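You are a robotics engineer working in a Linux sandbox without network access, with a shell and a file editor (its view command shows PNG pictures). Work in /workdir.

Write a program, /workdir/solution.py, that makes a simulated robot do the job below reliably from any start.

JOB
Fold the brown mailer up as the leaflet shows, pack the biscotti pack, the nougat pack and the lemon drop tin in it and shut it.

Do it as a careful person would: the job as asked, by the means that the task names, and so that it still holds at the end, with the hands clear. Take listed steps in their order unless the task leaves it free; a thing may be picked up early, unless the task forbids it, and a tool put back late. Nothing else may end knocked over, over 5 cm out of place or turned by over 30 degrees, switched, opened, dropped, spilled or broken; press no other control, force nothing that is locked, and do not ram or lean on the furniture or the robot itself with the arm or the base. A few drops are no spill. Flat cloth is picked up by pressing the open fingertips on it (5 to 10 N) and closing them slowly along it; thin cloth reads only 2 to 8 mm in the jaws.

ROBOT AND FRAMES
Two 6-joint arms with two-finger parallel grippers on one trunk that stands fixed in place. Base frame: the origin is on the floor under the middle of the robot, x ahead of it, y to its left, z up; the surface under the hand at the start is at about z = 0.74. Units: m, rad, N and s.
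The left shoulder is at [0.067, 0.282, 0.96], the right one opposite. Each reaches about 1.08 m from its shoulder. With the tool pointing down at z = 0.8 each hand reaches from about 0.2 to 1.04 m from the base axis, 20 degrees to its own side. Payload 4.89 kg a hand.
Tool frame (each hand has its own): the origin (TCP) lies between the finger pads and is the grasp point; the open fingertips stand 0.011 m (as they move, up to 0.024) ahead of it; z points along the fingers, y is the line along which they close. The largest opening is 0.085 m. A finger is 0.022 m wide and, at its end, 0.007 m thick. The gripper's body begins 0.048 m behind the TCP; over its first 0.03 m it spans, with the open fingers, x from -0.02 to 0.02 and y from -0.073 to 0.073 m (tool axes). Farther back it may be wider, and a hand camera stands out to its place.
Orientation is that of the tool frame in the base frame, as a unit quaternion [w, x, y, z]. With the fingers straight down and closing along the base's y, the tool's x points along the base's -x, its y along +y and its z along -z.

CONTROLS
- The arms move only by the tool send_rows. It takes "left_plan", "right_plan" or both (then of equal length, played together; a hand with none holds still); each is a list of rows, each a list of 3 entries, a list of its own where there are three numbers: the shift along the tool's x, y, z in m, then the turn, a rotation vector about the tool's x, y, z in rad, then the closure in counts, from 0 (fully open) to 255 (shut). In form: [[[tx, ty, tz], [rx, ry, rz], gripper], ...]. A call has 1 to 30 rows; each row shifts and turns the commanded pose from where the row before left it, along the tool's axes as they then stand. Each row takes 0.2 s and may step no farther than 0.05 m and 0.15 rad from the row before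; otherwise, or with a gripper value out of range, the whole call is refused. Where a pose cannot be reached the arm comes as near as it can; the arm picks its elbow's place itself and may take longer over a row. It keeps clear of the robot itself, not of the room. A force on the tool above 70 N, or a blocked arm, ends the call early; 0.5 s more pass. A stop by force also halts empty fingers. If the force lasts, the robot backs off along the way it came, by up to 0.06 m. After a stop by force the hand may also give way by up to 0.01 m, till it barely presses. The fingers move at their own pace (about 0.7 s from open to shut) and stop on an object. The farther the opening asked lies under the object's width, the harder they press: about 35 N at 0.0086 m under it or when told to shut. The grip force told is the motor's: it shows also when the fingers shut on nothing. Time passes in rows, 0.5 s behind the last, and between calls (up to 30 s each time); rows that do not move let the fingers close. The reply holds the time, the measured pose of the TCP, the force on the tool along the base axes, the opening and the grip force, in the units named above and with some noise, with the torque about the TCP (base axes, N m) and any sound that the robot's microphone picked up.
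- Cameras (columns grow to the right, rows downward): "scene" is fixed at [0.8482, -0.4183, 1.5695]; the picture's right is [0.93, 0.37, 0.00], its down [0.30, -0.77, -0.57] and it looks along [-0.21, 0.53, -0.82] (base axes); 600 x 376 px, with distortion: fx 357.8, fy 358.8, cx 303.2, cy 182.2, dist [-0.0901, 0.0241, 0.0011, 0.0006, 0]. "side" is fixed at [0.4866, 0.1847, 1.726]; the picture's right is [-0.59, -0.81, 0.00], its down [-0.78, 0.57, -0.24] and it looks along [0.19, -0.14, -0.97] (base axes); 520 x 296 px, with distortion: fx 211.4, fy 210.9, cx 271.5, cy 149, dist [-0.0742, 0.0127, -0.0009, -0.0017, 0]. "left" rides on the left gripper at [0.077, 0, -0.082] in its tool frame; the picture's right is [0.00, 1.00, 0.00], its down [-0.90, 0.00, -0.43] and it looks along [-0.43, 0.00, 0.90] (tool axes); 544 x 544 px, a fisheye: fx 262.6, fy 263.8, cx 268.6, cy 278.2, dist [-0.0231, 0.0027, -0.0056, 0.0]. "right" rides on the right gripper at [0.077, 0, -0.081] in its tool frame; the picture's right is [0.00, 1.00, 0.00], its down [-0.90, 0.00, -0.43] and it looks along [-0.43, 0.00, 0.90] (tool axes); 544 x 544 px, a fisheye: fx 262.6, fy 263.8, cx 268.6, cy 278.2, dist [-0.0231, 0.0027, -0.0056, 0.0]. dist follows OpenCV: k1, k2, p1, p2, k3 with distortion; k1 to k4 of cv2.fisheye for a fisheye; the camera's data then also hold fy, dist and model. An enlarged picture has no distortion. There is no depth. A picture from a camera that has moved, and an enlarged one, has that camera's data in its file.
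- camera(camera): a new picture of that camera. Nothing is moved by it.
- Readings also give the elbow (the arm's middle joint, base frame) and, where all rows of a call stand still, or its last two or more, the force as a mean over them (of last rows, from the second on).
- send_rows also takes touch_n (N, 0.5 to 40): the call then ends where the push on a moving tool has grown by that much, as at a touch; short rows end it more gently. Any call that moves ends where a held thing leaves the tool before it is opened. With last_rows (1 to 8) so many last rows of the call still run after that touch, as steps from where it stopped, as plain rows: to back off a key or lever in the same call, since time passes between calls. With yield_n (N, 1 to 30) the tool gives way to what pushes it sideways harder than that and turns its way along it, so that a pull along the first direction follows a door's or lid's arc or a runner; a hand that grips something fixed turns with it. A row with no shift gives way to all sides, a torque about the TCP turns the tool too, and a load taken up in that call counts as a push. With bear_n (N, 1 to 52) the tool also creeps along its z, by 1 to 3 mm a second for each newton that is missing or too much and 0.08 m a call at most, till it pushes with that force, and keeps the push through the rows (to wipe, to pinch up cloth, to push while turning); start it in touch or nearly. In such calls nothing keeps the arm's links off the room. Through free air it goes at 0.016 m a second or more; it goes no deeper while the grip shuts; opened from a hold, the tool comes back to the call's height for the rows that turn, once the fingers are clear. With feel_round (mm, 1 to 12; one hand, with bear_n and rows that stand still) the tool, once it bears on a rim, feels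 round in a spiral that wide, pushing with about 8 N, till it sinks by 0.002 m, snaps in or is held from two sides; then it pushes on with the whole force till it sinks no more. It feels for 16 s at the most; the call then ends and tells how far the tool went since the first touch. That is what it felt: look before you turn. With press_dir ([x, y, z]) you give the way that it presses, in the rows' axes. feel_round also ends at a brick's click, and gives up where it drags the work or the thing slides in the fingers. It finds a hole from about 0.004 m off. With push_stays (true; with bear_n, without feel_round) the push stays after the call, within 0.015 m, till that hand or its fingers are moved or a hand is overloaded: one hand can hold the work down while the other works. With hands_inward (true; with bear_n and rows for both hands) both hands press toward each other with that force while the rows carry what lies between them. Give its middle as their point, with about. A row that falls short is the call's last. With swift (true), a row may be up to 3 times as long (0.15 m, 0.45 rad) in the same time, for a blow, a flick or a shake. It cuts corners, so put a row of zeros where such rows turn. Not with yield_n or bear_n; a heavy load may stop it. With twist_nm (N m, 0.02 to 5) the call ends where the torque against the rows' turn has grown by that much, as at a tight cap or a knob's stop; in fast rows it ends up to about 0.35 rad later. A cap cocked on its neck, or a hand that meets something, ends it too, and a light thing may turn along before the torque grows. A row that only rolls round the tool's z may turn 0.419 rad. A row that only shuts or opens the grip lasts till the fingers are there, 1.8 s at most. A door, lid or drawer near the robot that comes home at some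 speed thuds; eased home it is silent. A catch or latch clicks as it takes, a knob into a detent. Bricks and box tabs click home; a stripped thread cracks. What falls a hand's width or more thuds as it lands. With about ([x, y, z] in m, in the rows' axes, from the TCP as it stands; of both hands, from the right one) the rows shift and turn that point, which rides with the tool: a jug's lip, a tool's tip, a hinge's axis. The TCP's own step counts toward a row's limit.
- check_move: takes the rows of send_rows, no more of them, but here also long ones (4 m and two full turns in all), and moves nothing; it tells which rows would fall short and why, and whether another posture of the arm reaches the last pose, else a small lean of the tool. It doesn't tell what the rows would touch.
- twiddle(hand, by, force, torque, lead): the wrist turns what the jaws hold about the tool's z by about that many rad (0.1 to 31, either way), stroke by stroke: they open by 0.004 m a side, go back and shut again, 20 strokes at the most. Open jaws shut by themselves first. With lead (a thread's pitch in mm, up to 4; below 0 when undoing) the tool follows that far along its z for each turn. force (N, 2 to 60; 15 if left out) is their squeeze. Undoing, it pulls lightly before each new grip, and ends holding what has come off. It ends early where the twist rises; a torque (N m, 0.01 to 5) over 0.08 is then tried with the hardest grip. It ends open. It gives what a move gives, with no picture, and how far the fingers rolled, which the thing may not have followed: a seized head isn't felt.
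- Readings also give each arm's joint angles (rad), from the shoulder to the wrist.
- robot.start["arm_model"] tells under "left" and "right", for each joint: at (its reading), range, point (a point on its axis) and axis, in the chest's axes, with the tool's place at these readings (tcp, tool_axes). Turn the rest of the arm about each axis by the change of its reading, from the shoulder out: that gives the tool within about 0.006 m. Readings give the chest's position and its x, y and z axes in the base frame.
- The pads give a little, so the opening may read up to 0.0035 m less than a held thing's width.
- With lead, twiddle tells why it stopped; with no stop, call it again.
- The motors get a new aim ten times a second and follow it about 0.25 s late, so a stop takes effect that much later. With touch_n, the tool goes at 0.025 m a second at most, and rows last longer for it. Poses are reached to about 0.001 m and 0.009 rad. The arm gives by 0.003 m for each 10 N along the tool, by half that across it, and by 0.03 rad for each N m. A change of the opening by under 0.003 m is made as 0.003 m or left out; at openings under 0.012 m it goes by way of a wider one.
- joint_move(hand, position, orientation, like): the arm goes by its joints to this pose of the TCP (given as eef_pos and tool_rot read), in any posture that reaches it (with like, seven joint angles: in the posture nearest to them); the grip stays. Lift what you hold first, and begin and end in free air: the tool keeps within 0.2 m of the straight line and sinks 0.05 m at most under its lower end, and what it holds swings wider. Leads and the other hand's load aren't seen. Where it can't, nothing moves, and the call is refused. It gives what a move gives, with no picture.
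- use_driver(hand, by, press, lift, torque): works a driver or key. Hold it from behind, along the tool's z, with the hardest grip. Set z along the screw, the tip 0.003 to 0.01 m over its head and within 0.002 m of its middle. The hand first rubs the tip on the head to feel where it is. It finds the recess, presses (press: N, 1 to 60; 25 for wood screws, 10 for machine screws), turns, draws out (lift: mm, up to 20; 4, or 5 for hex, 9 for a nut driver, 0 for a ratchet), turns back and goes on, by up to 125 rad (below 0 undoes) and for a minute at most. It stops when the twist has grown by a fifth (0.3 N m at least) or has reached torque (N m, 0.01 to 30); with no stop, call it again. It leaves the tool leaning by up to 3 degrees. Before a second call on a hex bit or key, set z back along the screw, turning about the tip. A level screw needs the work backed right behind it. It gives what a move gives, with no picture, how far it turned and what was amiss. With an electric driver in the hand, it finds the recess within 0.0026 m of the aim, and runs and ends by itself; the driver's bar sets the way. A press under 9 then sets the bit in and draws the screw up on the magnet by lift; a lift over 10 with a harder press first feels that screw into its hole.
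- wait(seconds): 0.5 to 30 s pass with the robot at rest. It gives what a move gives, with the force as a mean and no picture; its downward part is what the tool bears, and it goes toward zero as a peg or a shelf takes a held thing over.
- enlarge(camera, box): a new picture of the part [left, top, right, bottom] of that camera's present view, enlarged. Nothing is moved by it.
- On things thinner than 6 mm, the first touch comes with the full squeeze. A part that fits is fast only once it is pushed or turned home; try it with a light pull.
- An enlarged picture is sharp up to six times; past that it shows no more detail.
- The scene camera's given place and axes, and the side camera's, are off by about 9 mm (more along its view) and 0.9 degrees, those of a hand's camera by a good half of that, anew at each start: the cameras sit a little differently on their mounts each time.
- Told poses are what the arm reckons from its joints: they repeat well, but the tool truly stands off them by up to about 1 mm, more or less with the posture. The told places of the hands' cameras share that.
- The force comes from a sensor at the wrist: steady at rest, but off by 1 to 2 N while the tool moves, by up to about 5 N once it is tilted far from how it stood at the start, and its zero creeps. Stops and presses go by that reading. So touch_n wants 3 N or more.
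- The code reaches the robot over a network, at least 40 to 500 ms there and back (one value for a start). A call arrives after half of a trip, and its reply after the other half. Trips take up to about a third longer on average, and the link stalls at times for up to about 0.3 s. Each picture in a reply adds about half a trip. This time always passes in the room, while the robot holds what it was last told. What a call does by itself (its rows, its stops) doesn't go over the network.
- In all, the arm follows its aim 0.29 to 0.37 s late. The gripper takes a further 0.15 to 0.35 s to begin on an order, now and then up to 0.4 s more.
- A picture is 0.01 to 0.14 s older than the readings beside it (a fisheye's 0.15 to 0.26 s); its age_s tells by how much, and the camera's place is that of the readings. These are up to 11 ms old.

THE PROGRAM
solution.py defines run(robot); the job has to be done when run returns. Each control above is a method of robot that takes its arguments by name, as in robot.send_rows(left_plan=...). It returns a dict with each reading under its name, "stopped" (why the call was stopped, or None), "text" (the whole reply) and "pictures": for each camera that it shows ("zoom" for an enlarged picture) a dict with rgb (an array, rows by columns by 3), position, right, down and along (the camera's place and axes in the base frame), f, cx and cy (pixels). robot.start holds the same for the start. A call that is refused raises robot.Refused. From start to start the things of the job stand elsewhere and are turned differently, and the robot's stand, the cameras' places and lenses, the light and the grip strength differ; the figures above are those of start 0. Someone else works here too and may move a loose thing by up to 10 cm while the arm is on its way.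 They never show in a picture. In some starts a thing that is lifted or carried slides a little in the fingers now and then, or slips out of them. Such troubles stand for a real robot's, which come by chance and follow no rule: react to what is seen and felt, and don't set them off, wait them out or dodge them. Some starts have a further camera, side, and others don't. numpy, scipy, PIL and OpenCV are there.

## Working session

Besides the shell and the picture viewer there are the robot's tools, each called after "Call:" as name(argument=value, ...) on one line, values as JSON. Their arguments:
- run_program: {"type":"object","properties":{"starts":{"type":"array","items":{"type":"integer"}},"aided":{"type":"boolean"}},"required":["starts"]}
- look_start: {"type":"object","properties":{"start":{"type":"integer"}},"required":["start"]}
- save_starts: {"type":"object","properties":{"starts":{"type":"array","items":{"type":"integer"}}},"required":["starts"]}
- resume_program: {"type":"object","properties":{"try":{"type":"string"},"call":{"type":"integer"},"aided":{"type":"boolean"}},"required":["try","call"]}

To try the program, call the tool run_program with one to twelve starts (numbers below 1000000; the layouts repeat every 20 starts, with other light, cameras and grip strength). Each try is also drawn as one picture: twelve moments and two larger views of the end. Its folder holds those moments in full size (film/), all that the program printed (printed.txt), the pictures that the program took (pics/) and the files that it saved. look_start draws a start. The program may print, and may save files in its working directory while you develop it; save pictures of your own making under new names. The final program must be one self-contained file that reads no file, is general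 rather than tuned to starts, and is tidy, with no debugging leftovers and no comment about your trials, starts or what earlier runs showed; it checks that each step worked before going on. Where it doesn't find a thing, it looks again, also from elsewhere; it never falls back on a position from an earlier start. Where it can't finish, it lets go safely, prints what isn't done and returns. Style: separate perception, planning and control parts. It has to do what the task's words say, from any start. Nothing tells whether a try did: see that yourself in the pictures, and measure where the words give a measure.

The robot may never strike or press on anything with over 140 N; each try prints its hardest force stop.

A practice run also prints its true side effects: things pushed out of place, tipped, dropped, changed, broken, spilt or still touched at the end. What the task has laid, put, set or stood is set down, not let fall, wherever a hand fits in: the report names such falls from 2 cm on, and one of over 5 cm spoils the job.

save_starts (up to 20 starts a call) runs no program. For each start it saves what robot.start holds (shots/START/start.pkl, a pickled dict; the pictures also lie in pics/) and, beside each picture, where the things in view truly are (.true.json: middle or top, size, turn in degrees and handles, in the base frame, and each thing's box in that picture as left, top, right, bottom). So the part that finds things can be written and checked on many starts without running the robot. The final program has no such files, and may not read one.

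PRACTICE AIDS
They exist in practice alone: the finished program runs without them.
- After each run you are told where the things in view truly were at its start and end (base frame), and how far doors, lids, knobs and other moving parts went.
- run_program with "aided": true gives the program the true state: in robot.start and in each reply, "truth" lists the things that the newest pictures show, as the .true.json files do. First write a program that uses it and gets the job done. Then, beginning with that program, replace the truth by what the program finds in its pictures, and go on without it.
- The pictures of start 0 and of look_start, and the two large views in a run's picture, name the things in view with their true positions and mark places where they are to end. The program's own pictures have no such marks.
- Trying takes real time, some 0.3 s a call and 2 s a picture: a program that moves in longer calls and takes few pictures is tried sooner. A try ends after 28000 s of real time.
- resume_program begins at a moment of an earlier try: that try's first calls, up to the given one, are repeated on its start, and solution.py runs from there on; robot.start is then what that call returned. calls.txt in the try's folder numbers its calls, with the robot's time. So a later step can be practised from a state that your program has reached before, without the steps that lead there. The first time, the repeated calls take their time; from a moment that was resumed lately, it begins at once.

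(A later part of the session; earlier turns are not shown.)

```bash
cd /workdir && cat src/c_perception.py
```

```text
# ======================================================================================================
# Perception
# ======================================================================================================

CELL = 4.0
GRID_LOW, GRID_SIZE = np.array([120.0, -900.0]), (280, 450)


def grid_points(z):
    cells = np.stack(np.indices(GRID_SIZE), axis=-1) * CELL + GRID_LOW
    return np.dstack([cells, np.full(GRID_SIZE, z)])


def sample(image, pixels, order=1):
    return map_coordinates(image, [pixels[..., 1], pixels[..., 0]], order=order, output=float)


def table_tone(warm, leafy, light, usual):
    """The table's colour in a picture: near the one usual for that camera, else that of the bluest large area."""
    def tone(pixels):
        return [np.median(feature[pixels]) for feature in (warm, leafy, light)]

    lit = (light > 4.7) & (np.abs(leafy - 0.01) < 0.06)
    usual = usual or tone(lit & (warm < np.percentile(warm[lit], 8) + 0.12))
    top = lit & (np.abs(warm - usual[0]) < 0.13) & (np.abs(leafy - usual[1]) < 0.04)
    return tone(top) if top.sum() > 3000 else usual


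class View:
    """One picture, its camera model and the colour classes of its pixels, judged against the table's tone.

    `mount` is the camera's correction: a shift and a turn in its own axes, shared by all of its pictures.
    """

    def __init__(self, picture, mount, usual_tone=None):
        self.lens, self.mount = picture, mount
        self.position = np.array(picture["position"]) * 1000
        self.axes = np.column_stack([picture[k] for k in ("right", "down", "along")])
        red, green, blue = cv2.split(cv2.GaussianBlur(picture["rgb"].astype(np.float32), (0, 0), 0.8) + 4)
        warm, leafy, light = np.log(red / blue), np.log(green / np.sqrt(red * blue)), np.log(red + green + blue)
        self.tone = base = table_tone(warm, leafy, light, usual_tone)
        warm, leafy, light = warm - base[0], leafy - base[1], light - base[2]
        self.table = (warm > -0.3) & (warm < 0.19) & (np.abs(leafy) < 0.045) & (light > -1.0) & (red < 250)
        card = (warm > 0.58) & (warm < 1.5) & (leafy > -0.04) & (leafy < 0.22)
        self.colours = {"brown": card & (light > -1.5),
                        "red": (warm > 0.5) & (leafy < -0.08),
                        "blue": (warm < 0.05) & (leafy < -0.06),
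                        "cream": (warm > np.where(light > 0.35, 0.2, 0.42)) & (leafy > -0.04) & (light > -1.5),
                        "gold": (warm > 0.7) & (leafy > 0.18) & (light > -1.3)}
        self.backdrop = self.table | self.colours["red"] | self.colours["blue"]
        self.inside = card & (light > -2.8)
        self.contrasts = dict.fromkeys(self.colours, red - np.exp(base[0]) * blue)
        self.contrasts["blue"] = np.exp(base[1] + base[0] / 2) * blue - green

    def project(self, points):
        """Pixels of base-frame points; what the camera cannot see comes to lie far outside the picture."""
        lens = self.lens
        tilt = Rotation.from_rotvec(np.radians(self.mount[3:])).as_matrix()
        x, y, z = np.moveaxis(((points - self.position) @ self.axes - self.mount[:3]) @ tilt, -1, 0)
        r = np.hypot(x, y) + 1e-9
        angle = np.minimum(np.arctan2(r, z), 1.3)
        if lens.get("model") == "fisheye":
            k = lens["dist"]
            stretch = angle * np.polyval([k[3], k[2], k[1], k[0], 1], angle ** 2) / r
            u, v = x * stretch, y * stretch
        else:
            u, v = x * np.tan(angle) / r, y * np.tan(angle) / r
            k1, k2, p1, p2, k3 = lens.get("dist") if lens.get("dist") is not None else np.zeros(5)
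            r2 = u * u + v * v
            gain = np.polyval([k3, k2, k1, 1], np.minimum(r2, 2.0))
            u, v = u * gain + 2 * p1 * u * v + p2 * (r2 + 2 * u * u), v * gain + p1 * (r2 + 2 * v * v) + 2 * p2 * u * v
        return np.stack([lens["f"] * u + lens["cx"], (lens.get("fy") or lens["f"]) * v + lens["cy"]], axis=-1)

    def scale(self, points):
        """Pixels per millimetre at these points."""
        return self.lens["f"] / np.linalg.norm(points - self.position, axis=-1)

    def cover(self, shape, state):
        """The pixels that a shape would cover."""
        mask = np.zeros(self.table.shape, np.uint8)
        for k, (R, shift) in enumerate(zip(*shape.placing(state))):
            flat = np.vstack([np.pad(shape.outlines[k], ((0, 0), (0, 1))), shape.rim[shape.owner == k][::4]])
            pixels = self.project(np.vstack([flat, flat + shape.thickness * Z]) @ R.T + shift)
            cv2.fillConvexPoly(mask, cv2.convexHull(np.round(pixels * 8).astype(np.int32)), 1, shift=3)
        return mask

    def edges(self, shape, state, reach):
        """Pairs points of a shape's silhouette with the nearest edges between its colour and the ground's."""
        along = np.cross(Z, shape.normal)
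        low, high, ahead, out = (self.project(shape.place(state, shape.rim + d, shape.owner)) for d in
                                 (0, shape.thickness * Z, along, shape.normal))
        normal = unit((ahead - low)[:, ::-1] * [1, -1] + 1e-9)
        normal *= np.where(np.sum((out - low) * normal, axis=1) < 0, -1, 1)[:, None]
        upper = np.sum((high - low) * normal, axis=1) > 0
        points = shape.rim + np.outer(upper, shape.thickness * Z)
        pixels = np.where(upper[:, None], high, low)
        scale = self.scale(shape.place(state, points, shape.owner))
        keep = (sample(self.cover(shape, state), pixels + 2.5 * normal, 0) == 0) & \
               (np.linalg.norm(ahead - low, axis=1) > 0.3 * scale)
        points, owners, pixels, normal, scale = (a[keep] for a in (points, shape.owner, pixels, normal, scale))
        span = np.clip(reach * scale, 2, 60)
        offsets = np.arange(-np.ceil(span.max(initial=2)) - 3, np.ceil(span.max(initial=2)) + 3.1, 0.5)
        line = pixels[:, None] + offsets[:, None] * normal[:, None]
        level = sample(self.contrasts[shape.colour], line)
        body = self.colours[shape.colour]
        ground = (self.backdrop if shape is MAILER else self.backdrop | self.inside) & ~body
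        fall = np.roll(level, 2, axis=1) - np.roll(level, -2, axis=1)
        before, after = np.roll(fall, 1, axis=1), np.roll(fall, -1, axis=1)
        found = (fall > 4) & (fall >= before) & (fall > after) & (np.abs(offsets) <= span[:, None]) & \
                (np.roll(sample(body, line, 0), 4, axis=1) > 0) & \
                (np.roll(sample(ground, line, 0), -6, axis=1) > 0)
        rows = np.flatnonzero(found.any(axis=1))
        best = np.argmin(np.where(found, np.abs(offsets), np.inf), axis=1)[rows]
        a, b, c = before[rows, best], fall[rows, best], after[rows, best]
        seen = pixels[rows] + (offsets[best] + 0.25 * (a - c) / (a - 2 * b + c))[:, None] * normal[rows]
        return points[rows], owners[rows], seen, normal[rows], scale[rows]

    def shares(self, shape, state):
        """The areas (mm2) of its own colour and of bare table inside a shape's silhouette."""
        mask = self.cover(shape, state) > 0
        area = self.scale(frame_of(state).origin) ** -2
        return area * np.array([np.count_nonzero(mask & self.colours[shape.colour]), np.count_nonzero(mask & self.table)])


def shares(shape, state, views):
    return sum(view.shares(shape, state) for view in views)


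def agreement(shape, state, views):
    own, bare = shares(shape, state, views)
    return own - bare


def climb(shape, state, views, sizes, rounds=3):
    """Shifts the named values of a state by ever smaller steps for as long as it covers the thing better."""
    best = agreement(shape, state, views)
    for level in range(rounds):
        improved = True
        while improved:
            improved = False
            for (name, size), sign in itertools.product(sizes.items(), (1, -1)):
                guess = {**state, name: state.get(name, 0.0) + sign * size / 2 ** level}
                score = agreement(shape, guess, views)
                if score > best + 2:
                    state, best, improved = guess, score, True
    return state


def fit(shape, state, views, spread, reaches=(12, 8, 5, 3, 3), mounts=()):
    """Fits a shape's silhouette to the pictures.

    `spread` names the free values with their uncertainty; `mounts` are camera corrections that are adjusted
    along, in place. Returns the state, the uncertainty left in each free value and the share of edges that fit.
    """
    names = list(spread)
    sigma = np.array([*spread.values(), *[6, 6, 6, 0.6, 0.6, 0.6] * len(mounts)], float)
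    prior = np.array([state.get(name, 0.0) for name in names] + [0.0] * 6 * len(mounts))
    values = np.concatenate([prior[:len(names)], *mounts])

    def adopt(values):
        for k, mount in enumerate(mounts):
            mount[:] = values[len(names) + 6 * k:][:6]
        return {**state, **dict(zip(names, values))}

    def misses(values):
        now = adopt(values)
        return np.concatenate([np.sum((view.project(shape.place(now, points, owners)) - seen) * normal, axis=1) / scale
                               for view, (points, owners, seen, normal, scale) in zip(views, pairs)])

    for reach in reaches:
        pairs = [view.edges(shape, adopt(values), reach) for view in views]
        noise = np.concatenate([0.6 + 0.6 / pair[4] for pair in pairs])
        miss = misses(values)
        slope = np.column_stack([(misses(values + 0.01 * d) - miss) / 0.01 for d in np.eye(len(values))])
        change = np.zeros(len(values))
        for _ in range(6):
            weight = noise ** -2 / (1 + ((miss + slope @ change) / (0.3 * reach * noise)) ** 2)
            information = slope.T @ (slope * weight[:, None]) + np.diag(sigma ** -2)
            change = np.linalg.solve(information, (prior - values) / sigma ** 2 - slope.T @ (weight * miss))
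        values = values + change
    doubt = np.sqrt(np.diag(np.linalg.inv(information)))
    return adopt(values), dict(zip(names, doubt)), np.count_nonzero(np.abs(miss + slope @ change) < noise) / max(len(miss), 20)


def from_above(views, z, mask_of):
    """How many of the views show a colour class at each cell of the table's grid, taken at height z."""
    points = grid_points(z)
    return sum(sample(mask_of(view), view.project(points), 0) for view in views).astype(np.float32)


def table_top(views, z):
    """The cells seen as bare table, and the whole top: the rectangle whose rows and columns are mostly bare."""
    bare = cv2.morphologyEx(np.uint8(from_above(views, z, lambda v: v.table) > 0), cv2.MORPH_OPEN, np.ones((5, 5))) > 0
    require(bare.any(), "the table is not in sight")
    rows, columns = (np.flatnonzero(count > 0.4 * count.max()) for count in (bare.sum(axis=1), bare.sum(axis=0)))
    top = np.zeros(GRID_SIZE, bool)
    top[rows[0]:rows[-1] + 1, columns[0]:columns[-1] + 1] = True
    return bare & top, top


def footprint(shape, state, size=GRID_SIZE, low=GRID_LOW):
    mask = np.zeros(size, np.uint8)
    frame = frame_of(state)
    for outline in shape.outlines:
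        cells = (frame.point(np.pad(outline, ((0, 0), (0, 1))))[:, :2] - low) / CELL
        cv2.fillConvexPoly(mask, np.round(cells[:, ::-1] * 8).astype(np.int32), 1, shift=3)
    return mask


def distances(mask):
    return np.minimum(cv2.distanceTransform(np.uint8(mask == 0), cv2.DIST_L2, 5), sum(GRID_SIZE)) * CELL


def grown(mask, by):
    return distances(mask) <= by


def search(shape, views, z, region):
    """The place and turn at which a flat-lying shape best explains the views, within a region of the grid.

    The tin is much the colour of the card, so the lemon on its label has to be there as well.
    """
    own, bare, gold = (from_above(views, z + shape.thickness, mask_of) for mask_of in
                       (lambda v: v.colours[shape.colour], lambda v: v.table, lambda v: v.colours["gold"]))
    evidence, gold = (np.float32(count / np.maximum(own + bare, 1) * region) for count in (own - bare, gold))
    bonus = cv2.blur(gold, (3, 3)) - cv2.blur(gold, (7, 7)) - 0.45 if shape is TIN else 0
    half = int(np.linalg.norm(shape.rim, axis=1).max() / CELL) + 6
    best = (-np.inf, None)
    for yaw in range(0, shape.period, 4):
        inside = footprint(shape, dict(x=0, y=0, z=0, yaw=yaw), (2 * half + 1,) * 2, -half * CELL)
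        around = grown(inside, 14) & ~grown(inside, 5)
        score = bonus + cv2.filter2D(evidence, -1, np.float32(inside / inside.sum() - 0.4 * around / around.sum()),
                                     borderType=cv2.BORDER_CONSTANT)
        cell = np.unravel_index(np.argmax(score), GRID_SIZE)
        if score[cell] > best[0]:
            best = score[cell], dict(zip("xy", GRID_LOW + CELL * np.array(cell)), z=z, yaw=float(yaw))
    return best


def find(shape, views, z, region):
    """The state of a flat-lying shape, or None if it is not in sight."""
    score, state = search(shape, views, z, region)
    if score < 0.7:
        return None
    if shape is TIN:
        return confirm(shape, state, views)
    return fit(shape, state, views, dict(x=15, y=15, yaw=8), (16, 10, 6, 4, 3))[0]


def confirm(shape, state, views, **spread):
    """The refined state of a good that is about where it was thought to be, else None."""
    for model in (TIN, TIN_RIM) if shape is TIN else (shape,):
        found, doubt, quality = fit(model, state, views, dict(x=10, y=10, yaw=8, **spread), (12, 8, 5, 3))
        own, bare = shares(shape, found, views)
        if quality > 0.55 and bare < 0.25 * own and max(doubt["x"], doubt["y"]) < 1.2:
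            return found
    return None


def support(shape, state, views):
    """The length (mm) of the pictures' edges that lie on a shape's silhouette, less a toll for bare table inside it."""
    length = -0.03 * shares(shape, state, views)[1]
    for view in views:
        points, owners, seen, normal, scale = view.edges(shape, state, 3)
        miss = np.sum((view.project(shape.place(state, points, owners)) - seen) * normal, axis=1)
        seen, scale = (a[np.abs(miss) < 0.6 + 1.5 * scale] for a in (seen, scale))
        crowd = np.maximum(0, 1 - np.linalg.norm(seen[:, None] - seen, axis=2) / (5 * scale)).sum(axis=0)
        length += np.sum(5 / crowd)
    return length


def follow(shape, state, views, angles):
    """The new place of a shape and the named angles; what was known of them yields only to a clearly better fit."""
    def better(known, guesses, spread):
        bar = agreement(shape, known, views) + 150
        fits = [fit(shape, guess, views, spread)[0] for guess in guesses]
        rivals = [found for found in fits if agreement(shape, found, views) > bar]
        return max([known] + rivals, key=lambda found: support(shape, found, views) + 40 * (found is known))

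    free = dict(x=6, y=6, yaw=2, **dict.fromkeys(angles, 10))
    best, _, quality = fit(shape, state, views, free)
    own, bare = shares(shape, best, views)
    if quality < 0.6 or bare > 0.05 * own:
        rough = [climb(shape, {**state, "yaw": state["yaw"] + deg}, views, dict(x=24, y=24, yaw=8)) for deg in (0, -30, 30)]
        best = better(best, rough, free)
    for name in angles:
        degrees = [deg for deg in best[name] + np.arange(-96, 97, 12) if -10 - 25 * (name == "lid") < deg < 98]
        best = better({**best, name: state.get(name, 0.0)}, [{**best, name: deg} for deg in degrees], {name: 6})
    fine = fit(shape, best, views, {**free, **dict.fromkeys((*angles, "back", "lid"), 2.5)}, (4, 3, 3))[0]
    return {**best, **{name: fine[name] for name in free}}


def distance_to(mask):
    """A function that tells how far base-frame points are from a mask's cells."""
    field = distances(mask)
    return lambda points: sample(field, (np.atleast_2d(points)[:, 1::-1] - GRID_LOW[::-1]) / CELL)


class Table:
    """The top's extent, its bare parts and the furniture that stands on it."""

    def __init__(self, views, z, mailer, goods=None):
        self.bare, self.top = table_top(views, z)
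        known = np.any([footprint(*thing) for thing in {MAILER: mailer, **(goods or {})}.items()], axis=0)
        other_things = np.uint8(self.top & ~self.bare & ~grown(known, 10))
        core = cv2.morphologyEx(other_things, cv2.MORPH_OPEN, np.ones((20, 20)))
        self.fixed = grown(core, 30) & (cv2.morphologyEx(other_things, cv2.MORPH_OPEN, np.ones((4, 4))) > 0)
        self.to_fixed, self.to_edge = distance_to(self.fixed), distance_to(~self.top)


class Eyes:
    """Takes pictures and keeps the cameras' corrections."""

    def __init__(self, robot):
        self.robot = robot
        pictures = robot.start["pictures"]
        self.mounts = {camera: np.zeros(6) for camera in pictures}
        self.first = {camera: View(picture, self.mounts[camera]) for camera, picture in pictures.items()}
        self.fixed = [camera for camera in pictures if camera not in HANDS]

    def view(self, camera, picture):
        return View(picture, self.mounts[camera], self.first[camera].tone)

    def plain(self, cameras=HANDS):
        return [self.view(camera, self.robot.camera(camera=camera)["pictures"][camera]) for camera in cameras]

    def calibrate(self, blank, views, cameras):
        """Corrects the cameras' mounts by the flat blank's outline; returns the blank's state."""
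        mounts = [self.mounts[camera] for camera in cameras]
        before = np.array(mounts)
        blank, _, quality = fit(MAILER, blank, views, dict(x=10, y=10, yaw=10), (25, 18, 12, 8, 5, 3, 3), mounts)
        if quality < 0.7:
            for mount, values in zip(mounts, before):
                mount[:] = values
            raise Trouble("the pictures of the blank do not agree")
        return blank

    def enlarged(self, point, radius):
        """Views of the fixed cameras around a point."""
        views = []
        for camera in self.fixed:
            whole = self.first[camera]
            size = np.array(whole.table.shape[::-1])
            half = np.minimum(radius * whole.scale(point) * size / size[1], size / 2)
            middle = np.clip(whole.project(point), half, size - half)
            box = [int(v) for v in (*(middle - half), *(middle + half))]
            views.append(self.view(camera, self.robot.enlarge(camera=camera, box=box)["pictures"]["zoom"]))
        return views
```

```bash
cd /workdir && cat src/d_planning.py src/e_control.py
```

```text
# ======================================================================================================
# Planning: where things go
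# ======================================================================================================

# Opposite edges of the flat blank: the point between them, the direction to the left hand's, half their distance.
SPANS = [(np.array(middle), sign * across, half) for middle, across, half in (
    ([0, 76.5, 0], X, 144.8), ([0, -76.5, 0], X, 144.8), ([0, 175.7, 0], X, 135.9), ([28, 77.9, 0], Y, 189.6))
    for sign in (1, -1)]
# Where leaning hands come close to the table outside the blank.
LOW_HANDS = [(-275, 5, 0), (275, 5, 0), (-210, 110, 0), (210, 110, 0), (-140, 228, 0)]
FARTHEST = 570.0
SPOTS = {BISCOTTI: (-24.0, -1.0, CARD), NOUGAT: (-24.0, -1.0, CARD + BISCOTTI.thickness), TIN: (59.0, -1.0, CARD)}


def bare_spot(table, near):
    """A spot of bare table with room around it, near a point."""
    points = grid_points(near[2])
    cost = np.where(grown(~table.bare, 45), np.inf, np.linalg.norm(points - near, axis=-1))
    return points[np.unravel_index(np.argmin(cost), GRID_SIZE)]


def choose_workplace(table, z):
    """Where to fold: lid away from the robot, clear of the furniture, the front wall well on the top."""
    def cost(frame):
        room, rest = table.to_fixed(frame.point(MAILER.rim)).min(), table.to_edge(frame.point([25, -125, 0]))[0]
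        x, y, _ = frame.origin
        return 0.2 * abs(x - 555) + 0.5 * abs(y) + 3 * max(0, 35 - room) + 3 * max(0, 30 - rest)

    return min((Frame([x, y, z], -90) for x in range(420, 700, 5) for y in range(-80, 81, 20)), key=cost)


def folding_place(workplace):
    """With its walls up, the mailer has to be near enough for the hands to reach behind it."""
    return Frame(np.minimum(workplace.origin, [FARTHEST, np.inf, np.inf]), workplace.yaw)


def blank_path(table, start, goal):
    """Close-set frames that lead the flat blank to the goal while it keeps off the furniture."""
    def room(frame):
        return table.to_fixed(frame.point(MAILER.rim)).min()

    middle, swing = 45 * Y, wrap(goal.yaw - start.yaw)
    a, b = start.point(middle), goal.point(middle)
    count = int(max(np.linalg.norm(b - a) / 8, abs(swing) / 2.5)) + 2
    path = []
    for k, share in enumerate(np.linspace(0, 1, count + 1)):
        yaw = start.yaw + share * swing
        wanted = min(20, room(start) + 4 * k, room(goal) + 4 * (count - k))
        options = [Frame(a + share * (b - a) - turn(Z, yaw) @ middle - back * X, yaw) for back in range(0, 120, 3)]
        path.append(next((frame for frame in options if room(frame) >= wanted), options[-1]))
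    return path


def between_pads(frame, span, height, play):
    """Poses that set one pad of each hand against two opposite edges of the flat blank."""
    middle, across, half = span
    poses = {}
    for hand, s in SIDE.items():
        R = axes(leaning(-s * across, 6), np.cross(Z, across))
        poses[hand] = frame.pose(middle - s * (half + play) * across + height * Z, R, 64, pad(R, 64, -s * across))
    return poses


def first_stroke(table, path):
    """The span by which the hands can take the blank farthest along its path, and that part of the path."""
    def askew(frame, span):
        return abs(wrap(heading(frame.R @ span[1]) - 90))

    def fits(frame, span):
        pads = [frame.point(span[0] + s * (span[2] + 10) * span[1]) for s in (-1, 1)]
        return askew(frame, span) < 72 and table.to_edge(pads).min() > 12 and table.to_fixed(pads).min() > 40

    strokes = [(span, list(itertools.takewhile(lambda frame: fits(frame, span), path))) for span in SPANS]
    return max(strokes, key=lambda stroke: len(stroke[1]))


def zone_of_work(path):
    """The cells that the blank sweeps or that the hands need around its final place."""
    swept = np.any([footprint(MAILER, state_of(frame)) for frame in path], axis=0)
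    zone = grown(swept, 25)
    for frame in (path[-1], folding_place(path[-1])):
        zone |= grown(footprint(MAILER, state_of(frame)), 70)
        for spot in frame.point(LOW_HANDS):
            zone |= np.linalg.norm(grid_points(spot[2]) - spot, axis=-1) < 60
    return zone


def parking_place(table, zone, shape, goods):
    """The nearest free place outside the zone of work."""
    state = goods[shape]
    others = np.any([footprint(s, goods[s]) for s in goods if s is not shape], axis=0)
    points = grid_points(state["z"])
    far = np.linalg.norm(points - frame_of(state).origin, axis=-1)
    in_reach = (points[..., 0] > 340) & (np.hypot(points[..., 0], np.abs(points[..., 1]) - 282) < 800)
    for margin in (1.0, 0.5):
        blocked = grown(zone, 15) | grown(~table.top, 50 * margin) | grown(table.fixed, 70 * margin) | grown(others, 60 * margin)
        options = []
        for yaw in (0, 90):
            outline = footprint(shape, dict(x=0, y=0, z=0, yaw=yaw), (41, 41), -20 * CELL)
            cost = np.where((cv2.dilate(np.uint8(blocked), outline) == 0) & in_reach, far, np.inf)
            cell = np.unravel_index(np.argmin(cost), GRID_SIZE)
            options.append((cost[cell], yaw, points[cell]))
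        cost, yaw, point = min(options, key=lambda option: option[0])
        if np.isfinite(cost):
            return Frame(point, yaw)
    raise Trouble(f"there is no free place for the {shape.name}")


def grasp(hand, shape, frame, extra=0.0):
    """The grip from above across a good's width, the camera toward the robot and the hand's own side."""
    own_side = np.array([-1, -SIDE[hand], 0])
    camera = frame.R[:, 0] * np.sign(frame.R[:, 0] @ own_side + 1e-9)
    pose = Frame(frame.origin, 0).pose(5 * Z, axes(-Z, camera), shape.width)
    return pose.opened(min(OPEN, shape.width + extra))


def free_grasp(hand, shape, state, to_obstacle):
    """The grip whose open fingers have the most room."""
    def merit(pose):
        fingers = [pose.p + pose.R @ [x, s * (pose.opening / 2 + 7), 0] for x in (-11, 0, 11) for s in (-1, 1)]
        return min(to_obstacle(fingers).min(), 10) + 0.2 * pose.opening

    yaws = (45 * SIDE[hand], 0, 90, -45 * SIDE[hand]) if shape is TIN else (state["yaw"],)
    return max((grasp(hand, shape, frame_of({**state, "yaw": yaw}), extra) for yaw in yaws for extra in (32, 22, 12)),
               key=merit)


def extent(shape, state, box):
    """How far a good reaches from the tray's middle, along its length and across."""
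    return np.abs(box.local(frame_of(state).point(shape.rim))[:, :2]).max(axis=0)


def lookout(hand, point, outward):
    """A pose high beside a point; the camera is on the robot's side or turned outward from there."""
    s = SIDE[hand]
    return Frame(point, 0).pose([0, -s * 210, 300], axes(-Z, [-cos(outward), -s * sin(outward), 0]), OPEN)


# ======================================================================================================
# Planning: hand poses on the mailer
# ======================================================================================================

class Crease:
    """A fold line, the direction in which its panel lies when flat and the one to which it rises."""

    def __init__(self, origin, out, up=Z):
        self.origin, self.out, self.up = np.array(origin, float), unit(out), unit(up)

    def along(self, deg):
        return cos(deg) * self.out + sin(deg) * self.up

    def behind(self, deg):
        return sin(deg) * self.out - cos(deg) * self.up

    def at(self, deg, radius, off=0.0):
        return self.origin + radius * self.along(deg) + off * self.behind(deg)


FRONT = Crease([0, -HALF_Y, CARD / 2], -Y)
PRISED = Crease([25, -HALF_Y, CARD / 2], -Y)
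BACK = Crease([0, HALF_Y, CARD / 2], Y)
LID = Crease([0, 55.5, WALL + CARD / 2], Z, -Y)

# Stages of rolling a side wall: the inner pad's x, the fingertips' z, the opening and the hand's lean.
STAND_UP = [(215, 130, 80, 10), (215, 68, 80, 10), (165, 82, 80, 10), (110, 96, 80, 10), (92, 90, 80, 10), (78, 76, 80, 10)]
STAND_UP_AGAIN = [(215, 130, 80, 10), (215, 72, 80, 10), (100, 72, 80, 10), (78, 68, 80, 10)]
ROLL_IN = [(71, 62, 80, 10), (70, 52, 80, 10), (66, 46, 40, 10), (65, 28, 37, 10), (65, 13, 37, 10), (72, 13, 30, 10),
           (78, 13, 23, 10), (84, 13, 17, 10), (88, 13, 13, 10), (85, 13, 19, 10), (85, 33, 19, 45), (94.7, 33, SHUT, 45)]


def side_crease(hand):
    return Crease([SIDE[hand] * HALF_X, 0, CARD / 2], SIDE[hand] * X)


def tuck_crease(lid):
    return Crease(LID.at(lid, LID_LENGTH), LID.along(lid), -LID.behind(lid))


def pad(R, opening, toward):
    """The middle of the tip of that finger's pad which stands on the given side."""
    return np.array([0, np.sign(R[:, 1] @ toward) * opening / 2, 0])


def knuckle(R, toward):
    """The spot of the shut fingertips that stands out most toward a direction."""
    d = np.clip(6 * R.T @ unit(toward), -1, 1)
    return np.array([11 * d[0], 5 * d[1], 0])


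def swung(box, crease, pose, deg):
    """A pose turned about a fold line."""
    Q, centre = turn(box.R @ np.cross(crease.out, crease.up), deg), box.point(crease.origin)
    return Pose(centre + Q @ (pose.p - centre), Q @ pose.R, pose.opening)


def carried(pose, old, new):
    """The pose that keeps its place on a thing which moves from one frame to another."""
    return Pose(new.point(old.local(pose.p)), new.R @ old.R.T @ pose.R, pose.opening)


def aside(box, hand, height, opening=SHUT):
    """Where an idle hand waits and watches."""
    return Frame(box.origin, -90).pose([SIDE[hand] * 250, -40, height], axes(-Z, [SIDE[hand], -1, 0]), opening)


def on_base(box, hand, z):
    """The shut fingertips hold the base down: the left hand behind the front wall, the right one in the middle."""
    spot, R = {LEFT: ((-5, 12), axes(leaning([-1, 0.6, 0], 42), [-1, -1, 0])),
               RIGHT: ((0, -10), axes(leaning([1, -0.6, 0], 20), -Y))}[hand]
    return box.pose([*spot, z], R, SHUT, knuckle(R, -Z))


def at_front_edge(box, z, opening=50):
    """The right hand's outer pad stands just before the flat front wall's end."""
    R = axes(leaning(-Y, np.degrees(4.6 / opening)), X)
    return box.pose([25, -HALF_Y - WALL - 6, z], R, opening, pad(R, opening, -Y))


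def cradle(box, crease, length, deg, slope, camera, opening, overlap):
    """The outer finger, rising at `slope`, carries a panel's end."""
    R = axes(-crease.along(slope), camera)
    tip = crease.at(deg, length, CARD / 2) - overlap * crease.along(max(deg, slope))
    return box.pose(tip, R, opening, pad(R, opening, crease.behind(slope)))


def front_grip(box, hand, deg, x=25, lean=0, radius=36):
    s = SIDE[hand]
    return box.pose(FRONT.at(deg, radius) + s * x * X, axes(-cos(lean) * FRONT.along(deg) - sin(lean) * s * X, s * X))


def under_lid(box, deg):
    """The left hand's lower finger lies under the lid's far corner, at the root of the wing."""
    x, radius = np.interp(deg, [7.5, 90], [66, 62]), np.interp(deg, [7.5, 90], [169, 148])
    fingers, behind = leaning(-X, np.interp(deg, [7.5, 45], [56, 45])), BACK.behind(deg)
    jaws = unit(behind - fingers * (behind @ fingers))
    tip = BACK.at(deg, radius, CARD / 2) - x * X + (87 - x) * behind * (fingers @ behind) / fingers[0]
    return box.pose(tip, np.column_stack([np.cross(jaws, fingers), jaws, fingers]), OPEN, [0, OPEN / 2, 0])


def lid_grip(box, hand, back, lid):
    """The pinch on the lid across its wing."""
    s = SIDE[hand]
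    upright = box.pose(BACK.at(90, 142) + s * 56 * X, axes(leaning(s * X, 45), s * X))
    return swung(box, BACK, swung(box, LID, upright, lid), back - 90)


def behind_ear(box, hand, wall, wall_deg, deg, off=CARD / 2):
    s, stages = SIDE[hand], [0, 60, 90, 115, 140, 160]
    columns = {FRONT: ([35, 35, 35, 30, 22, 15], [12, 3, 0, -3, -8, -14], [0, 0, 0, 0, 0, 0]),
               BACK: ([40, 40, 35, 25, 15, 10], [15, -5, -25, -30, -35, -35], [0, 8, 12, 8, -1, -7])}[wall]
    outward, backward, give = (np.interp(deg, stages, column) for column in columns)
    tilt = wall_deg + give
    ear = Crease(wall.at(tilt, 27.5 + off / tan(tilt)) + s * 94.8 * X, s * X, -wall.behind(tilt))
    R = axes(-wall.along(tilt) - tan(outward) * s * X - tan(backward) * wall.behind(tilt), s * X)
    return box.pose(ear.at(deg, 37, off), R, SHUT, knuckle(R, -ear.behind(deg)))


def side_grip(box, hand, deg, slope):
    """The pinch on the inner wall, just beyond the outer wall's end."""
    side = side_crease(hand)
    tip = side.at(deg, 58) + 7 * side.along((deg + slope) / 2) + 28 * side.along(slope)
    return box.pose(tip, axes(-side.along(slope) + 0.14 * Y, -Y))


def straddle(box, hand, x, z, opening, lean):
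    """The fingers stand on both sides of a side wall, the inner pad at x."""
    y = np.interp(lean, [10, 45], [0, 3])
    return box.pose([SIDE[hand] * (x + opening / 2), y, z], axes(leaning(-Y, lean), -Y), opening)


def on_wall_top(box, side, x, z):
    """The other hand reaches across the tray and bears on a side wall's top."""
    s = SIDE[side]
    R = axes([1.43 * s, 0.42, -1], [-0.3 * s, -1, 0])
    return box.pose([s * x, 13, z], R, SHUT, knuckle(R, -Z))


def top_grip(box, hand, lid, tuck=None):
    """The pinch from above on the lid's far end or, with its angle given, on the tuck flap."""
    s = SIDE[hand]
    pose = box.pose(LID.at(0, 92 if tuck is None else LID_LENGTH + 17) + s * 30 * X, axes(leaning(s * X, 20), s * X))
    return swung(box, LID, swung(box, tuck_crease(0), pose, tuck or 0), lid)


def behind_wing(box, hand, lid, deg, off=CARD / 2):
    s, stages = SIDE[hand], [0, 45, 90, 115, 140, 160]
    outward, forward = np.interp(deg, stages, [40, 40, 40, 35, 30, 24]), np.interp(deg, stages, [-12, -5, 10, 25, 35, 40])
    wing = Crease(LID.at(0, 66) + s * 86.9 * X, s * X, -Y)
    R = axes([-s * tan(outward), tan(forward), -1], s * X)
    return swung(box, LID, box.pose(wing.at(deg, 37, off), R, SHUT, knuckle(R, -wing.behind(deg))), lid)


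def on_rim(box, x, z):
    """The right hand's shut fingertips bear on the right wall's top from outside."""
    return box.pose([x, -15, z], axes(leaning(X, 22), X), SHUT, [-4, 0, 0])


def on_lid(box, lid, lean, opening):
    """The left hand's far fingertip bears on the lid's outside."""
    R = axes(leaning(-Y, lean), -X)
    return box.pose(LID.at(lid, 80, -1), R, opening, pad(R, opening, Y))


def astride(box, lid, tuck, opening=None):
    """One fingertip bears on the lid and the other on the tuck flap."""
    span = LID.at(lid, 80, -1) - tuck_crease(lid).at(tuck, 32, -1)
    return on_lid(box, lid, heading(span[1:]), opening or np.linalg.norm(span))


# ======================================================================================================
# Control
# ======================================================================================================

STIFFNESS = 3.3


class Arms:
    """Turns absolute poses into rows; keeps the commanded poses, what each hand holds and the clicks heard."""

    def __init__(self, robot):
        self.robot, self.reply, self.clicks = robot, robot.start, 0
        self.aim = {hand: self.measured(hand).opened(OPEN) for hand in HANDS}
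        self.holds = dict.fromkeys(HANDS)

    def measured(self, hand):
        w, x, y, z = self.reply[hand + "_tool_rot"]
        return Pose(np.array(self.reply[hand + "_eef_pos"]) * 1000, Rotation.from_quat([x, y, z, w]).as_matrix(),
                    self.opening(hand))

    def opening(self, hand):
        return self.reply[hand + "_opening"] * 1000

    def force(self, hand):
        return np.array(self.reply[hand + "_contact_force"])

    def carried(self, hand):
        return next((shape for shape in GOODS if shape.name == self.holds[hand]), None)

    def resync(self, hand):
        self.aim[hand] = self.measured(hand).opened(self.aim[hand].opening)

    def wait(self, seconds):
        self.reply = self.robot.wait(seconds=seconds)

    def track(self, hand, way, step):
        """Close-set poses along a way; a hand that carries a good goes gently."""
        step, twist = (min(step, 12), 0.06) if self.carried(hand) else (step, 0.14)
        poses = [self.aim[hand]]
        for b in [way] if isinstance(way, Pose) else way:
            a = poses[-1]
            swing = Rotation.from_matrix(a.R.T @ b.R).as_rotvec()
            count = 1 + int(0.999 * max(np.linalg.norm(b.p - a.p) / step, np.linalg.norm(swing) / twist))
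            poses += [Pose(a.p + (b.p - a.p) * share, a.R @ Rotation.from_rotvec(swing * share).as_matrix(), b.opening)
                      for share in np.arange(1, count + 1) / count]
        return poses[1:]

    def plans(self, tracks):
        def row(a, b):
            return [(a.R.T @ (b.p - a.p) / 1000).tolist(), Rotation.from_matrix(a.R.T @ b.R).as_rotvec().tolist(),
                    int(round(255 * (1 - np.clip(b.opening / OPEN, 0, 1))))]

        return {hand + "_plan": list(map(row, [self.aim[hand]] + poses, poses)) for hand, poses in tracks.items()}

    def reaches(self, hand, poses):
        return "fall short" not in self.robot.check_move(**self.plans({hand: poses}))["text"]

    def send(self, tracks, **options):
        """Plays up to 30 poses a hand and returns why the call was stopped, if it was."""
        self.reply = self.robot.send_rows(**self.plans(tracks), **options)
        self.clicks += sum(line.count("click") for line in self.reply["text"].splitlines() if line.startswith("heard"))
        short = "out of reach" in self.reply["text"]
        for hand, poses in tracks.items():
            self.aim[hand] = poses[-1]
            if self.reply["stopped"] or short or "bear_n" in options:
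                self.resync(hand)
        require(not short, "a pose is out of reach")
        return self.reply["stopped"]

    def move(self, ways, step=40.0, **options):
        """Moves one or both hands through their poses; returns False if a touch that was asked for ended it."""
        for calls in itertools.count():
            if not any(ways.values()):
                break
            require(calls < 20, "a move does not come to its end")
            tracks = {hand: self.track(hand, way or self.aim[hand], step) for hand, way in ways.items()}
            count = min(30, max(map(len, tracks.values())))
            stop = self.send({hand: (poses + poses[-1:] * count)[:count] for hand, poses in tracks.items()}, **options)
            if stop and "as much as was asked" in stop:
                return False
            if stop:
                require("left the tool" in stop, "a hand ran into something")
                self.check_holds()
                count = int(re.search(r"row (\d+)", stop).group(1))
            ways = {hand: poses[count:] or (poses[-1:] if stop else []) for hand, poses in tracks.items()}
        self.check_holds()
        return True

    def gripping(self, hand):
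        return self.opening(hand) > 1.3 and self.reply[hand + "_finger_force"] > 2.5

    def check_holds(self):
        for hand, thing in self.holds.items():
            if thing and not self.gripping(hand):
                self.holds[hand] = None
                raise Trouble(f"the {thing} slipped from the {hand} hand")

    def go(self, hand, way, **options):
        return self.move({hand: way}, **options)

    def shift(self, hand, by, **options):
        return self.go(hand, self.aim[hand].shifted(by), **options)

    def arrive(self, ways, step=40.0):
        """Moves through free air and makes sure that the last poses are reached."""
        ways = {hand: [way] if isinstance(way, Pose) else list(way) for hand, way in ways.items()}
        for tolerance in (2, 2, 5):
            self.move({hand: way + way[-1:] for hand, way in ways.items()}, step)
            for hand in ways:
                self.resync(hand)
            ways = {hand: way[-1:] for hand, way in ways.items() if not self.aim[hand].near(way[-1], tolerance, tolerance)}
        require(not ways, "a pose is out of reach")

    def travel(self, goals, height):
        """Goes up to a height, across with the camera turning past the robot's side, and down."""
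        def raised(pose):
            return pose.shifted(max(0, height - pose.tip()[2]) * Z)

        ways = {}
        for hand, way in goals.items():
            way = [way] if isinstance(way, Pose) else list(way)
            a, b = raised(self.aim[hand]), raised(way[0])
            halfway = Pose((a.p + b.p) / 2, axes(-Z, -X), b.opening)
            roundabout = abs(heading(-a.R[:, 0]) - heading(-b.R[:, 0])) > 135
            ways[hand] = way if self.aim[hand].near(way[0].shifted((self.aim[hand].p - way[0].p) * Z), 15, 10) \
                else [a] + [halfway] * int(roundabout) + [b] + way
        self.arrive(ways)

    def grip(self, hand, opening):
        self.holds[hand] = None
        self.go(hand, self.aim[hand].opened(opening))

    def pinch(self, hand, thing, thickness=CARD):
        self.grip(hand, SHUT)
        require(0.5 * thickness < self.opening(hand) < thickness + 4, f"the {hand} hand missed the {thing}")
        self.holds[hand] = thing

    def clasp(self, hand, thing, width):
        """Closes on a good no harder than is needed to hold it."""
        self.grip(hand, width + 4)
        for opening in width - np.array([5.2, 8.4]):
            self.grip(hand, opening)
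            self.wait(0.5)
            if self.reply[hand + "_finger_force"] > 13:
                break
        require(self.gripping(hand), f"the {hand} hand missed the {thing}")
        self.holds[hand] = thing

    def withdraw(self, hand, opening=40, by=110):
        self.grip(hand, opening)
        self.go(hand, self.aim[hand].backed(by))

    def force_at(self, hand, pose):
        """The force on a hand once it has come to rest at a pose."""
        self.go(hand, pose, step=6)
        self.wait(2)
        return self.force(hand)

    def feel(self, hand, depth):
        """Lowers the fingertips until they just bear on something; returns its height."""
        idle, goal = self.force(hand)[2], self.aim[hand].shifted(-depth * Z)
        while not self.go(hand, goal, touch_n=3):
            for _ in range(8):
                self.go(hand, [self.aim[hand].shifted(-0.6 * Z)] * 3)
                push = self.force(hand)[2] - idle
                if push > 1.2:
                    return self.aim[hand].sole() + push / STIFFNESS
        raise Trouble("the fingers found no ground")

    def bear(self, hand, direction, newton, by=0.0, rows=5):
        """Pushes along a direction, shifting meanwhile if asked to; the push stays until the hand moves again."""
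        start = self.aim[hand]
        stop = self.send({hand: [start.shifted(np.multiply(by, (k + 1) / rows)) for k in range(rows)]},
                         bear_n=newton, push_stays=True, press_dir=(start.R.T @ unit(direction)).tolist())
        require(not stop or "left the tool" in stop, "a hand ran into something")

    def ease(self, hand, direction=Z):
        """Ends a push by drawing the hand off."""
        self.shift(hand, 35 * unit(direction), step=10)
        self.resync(hand)
```

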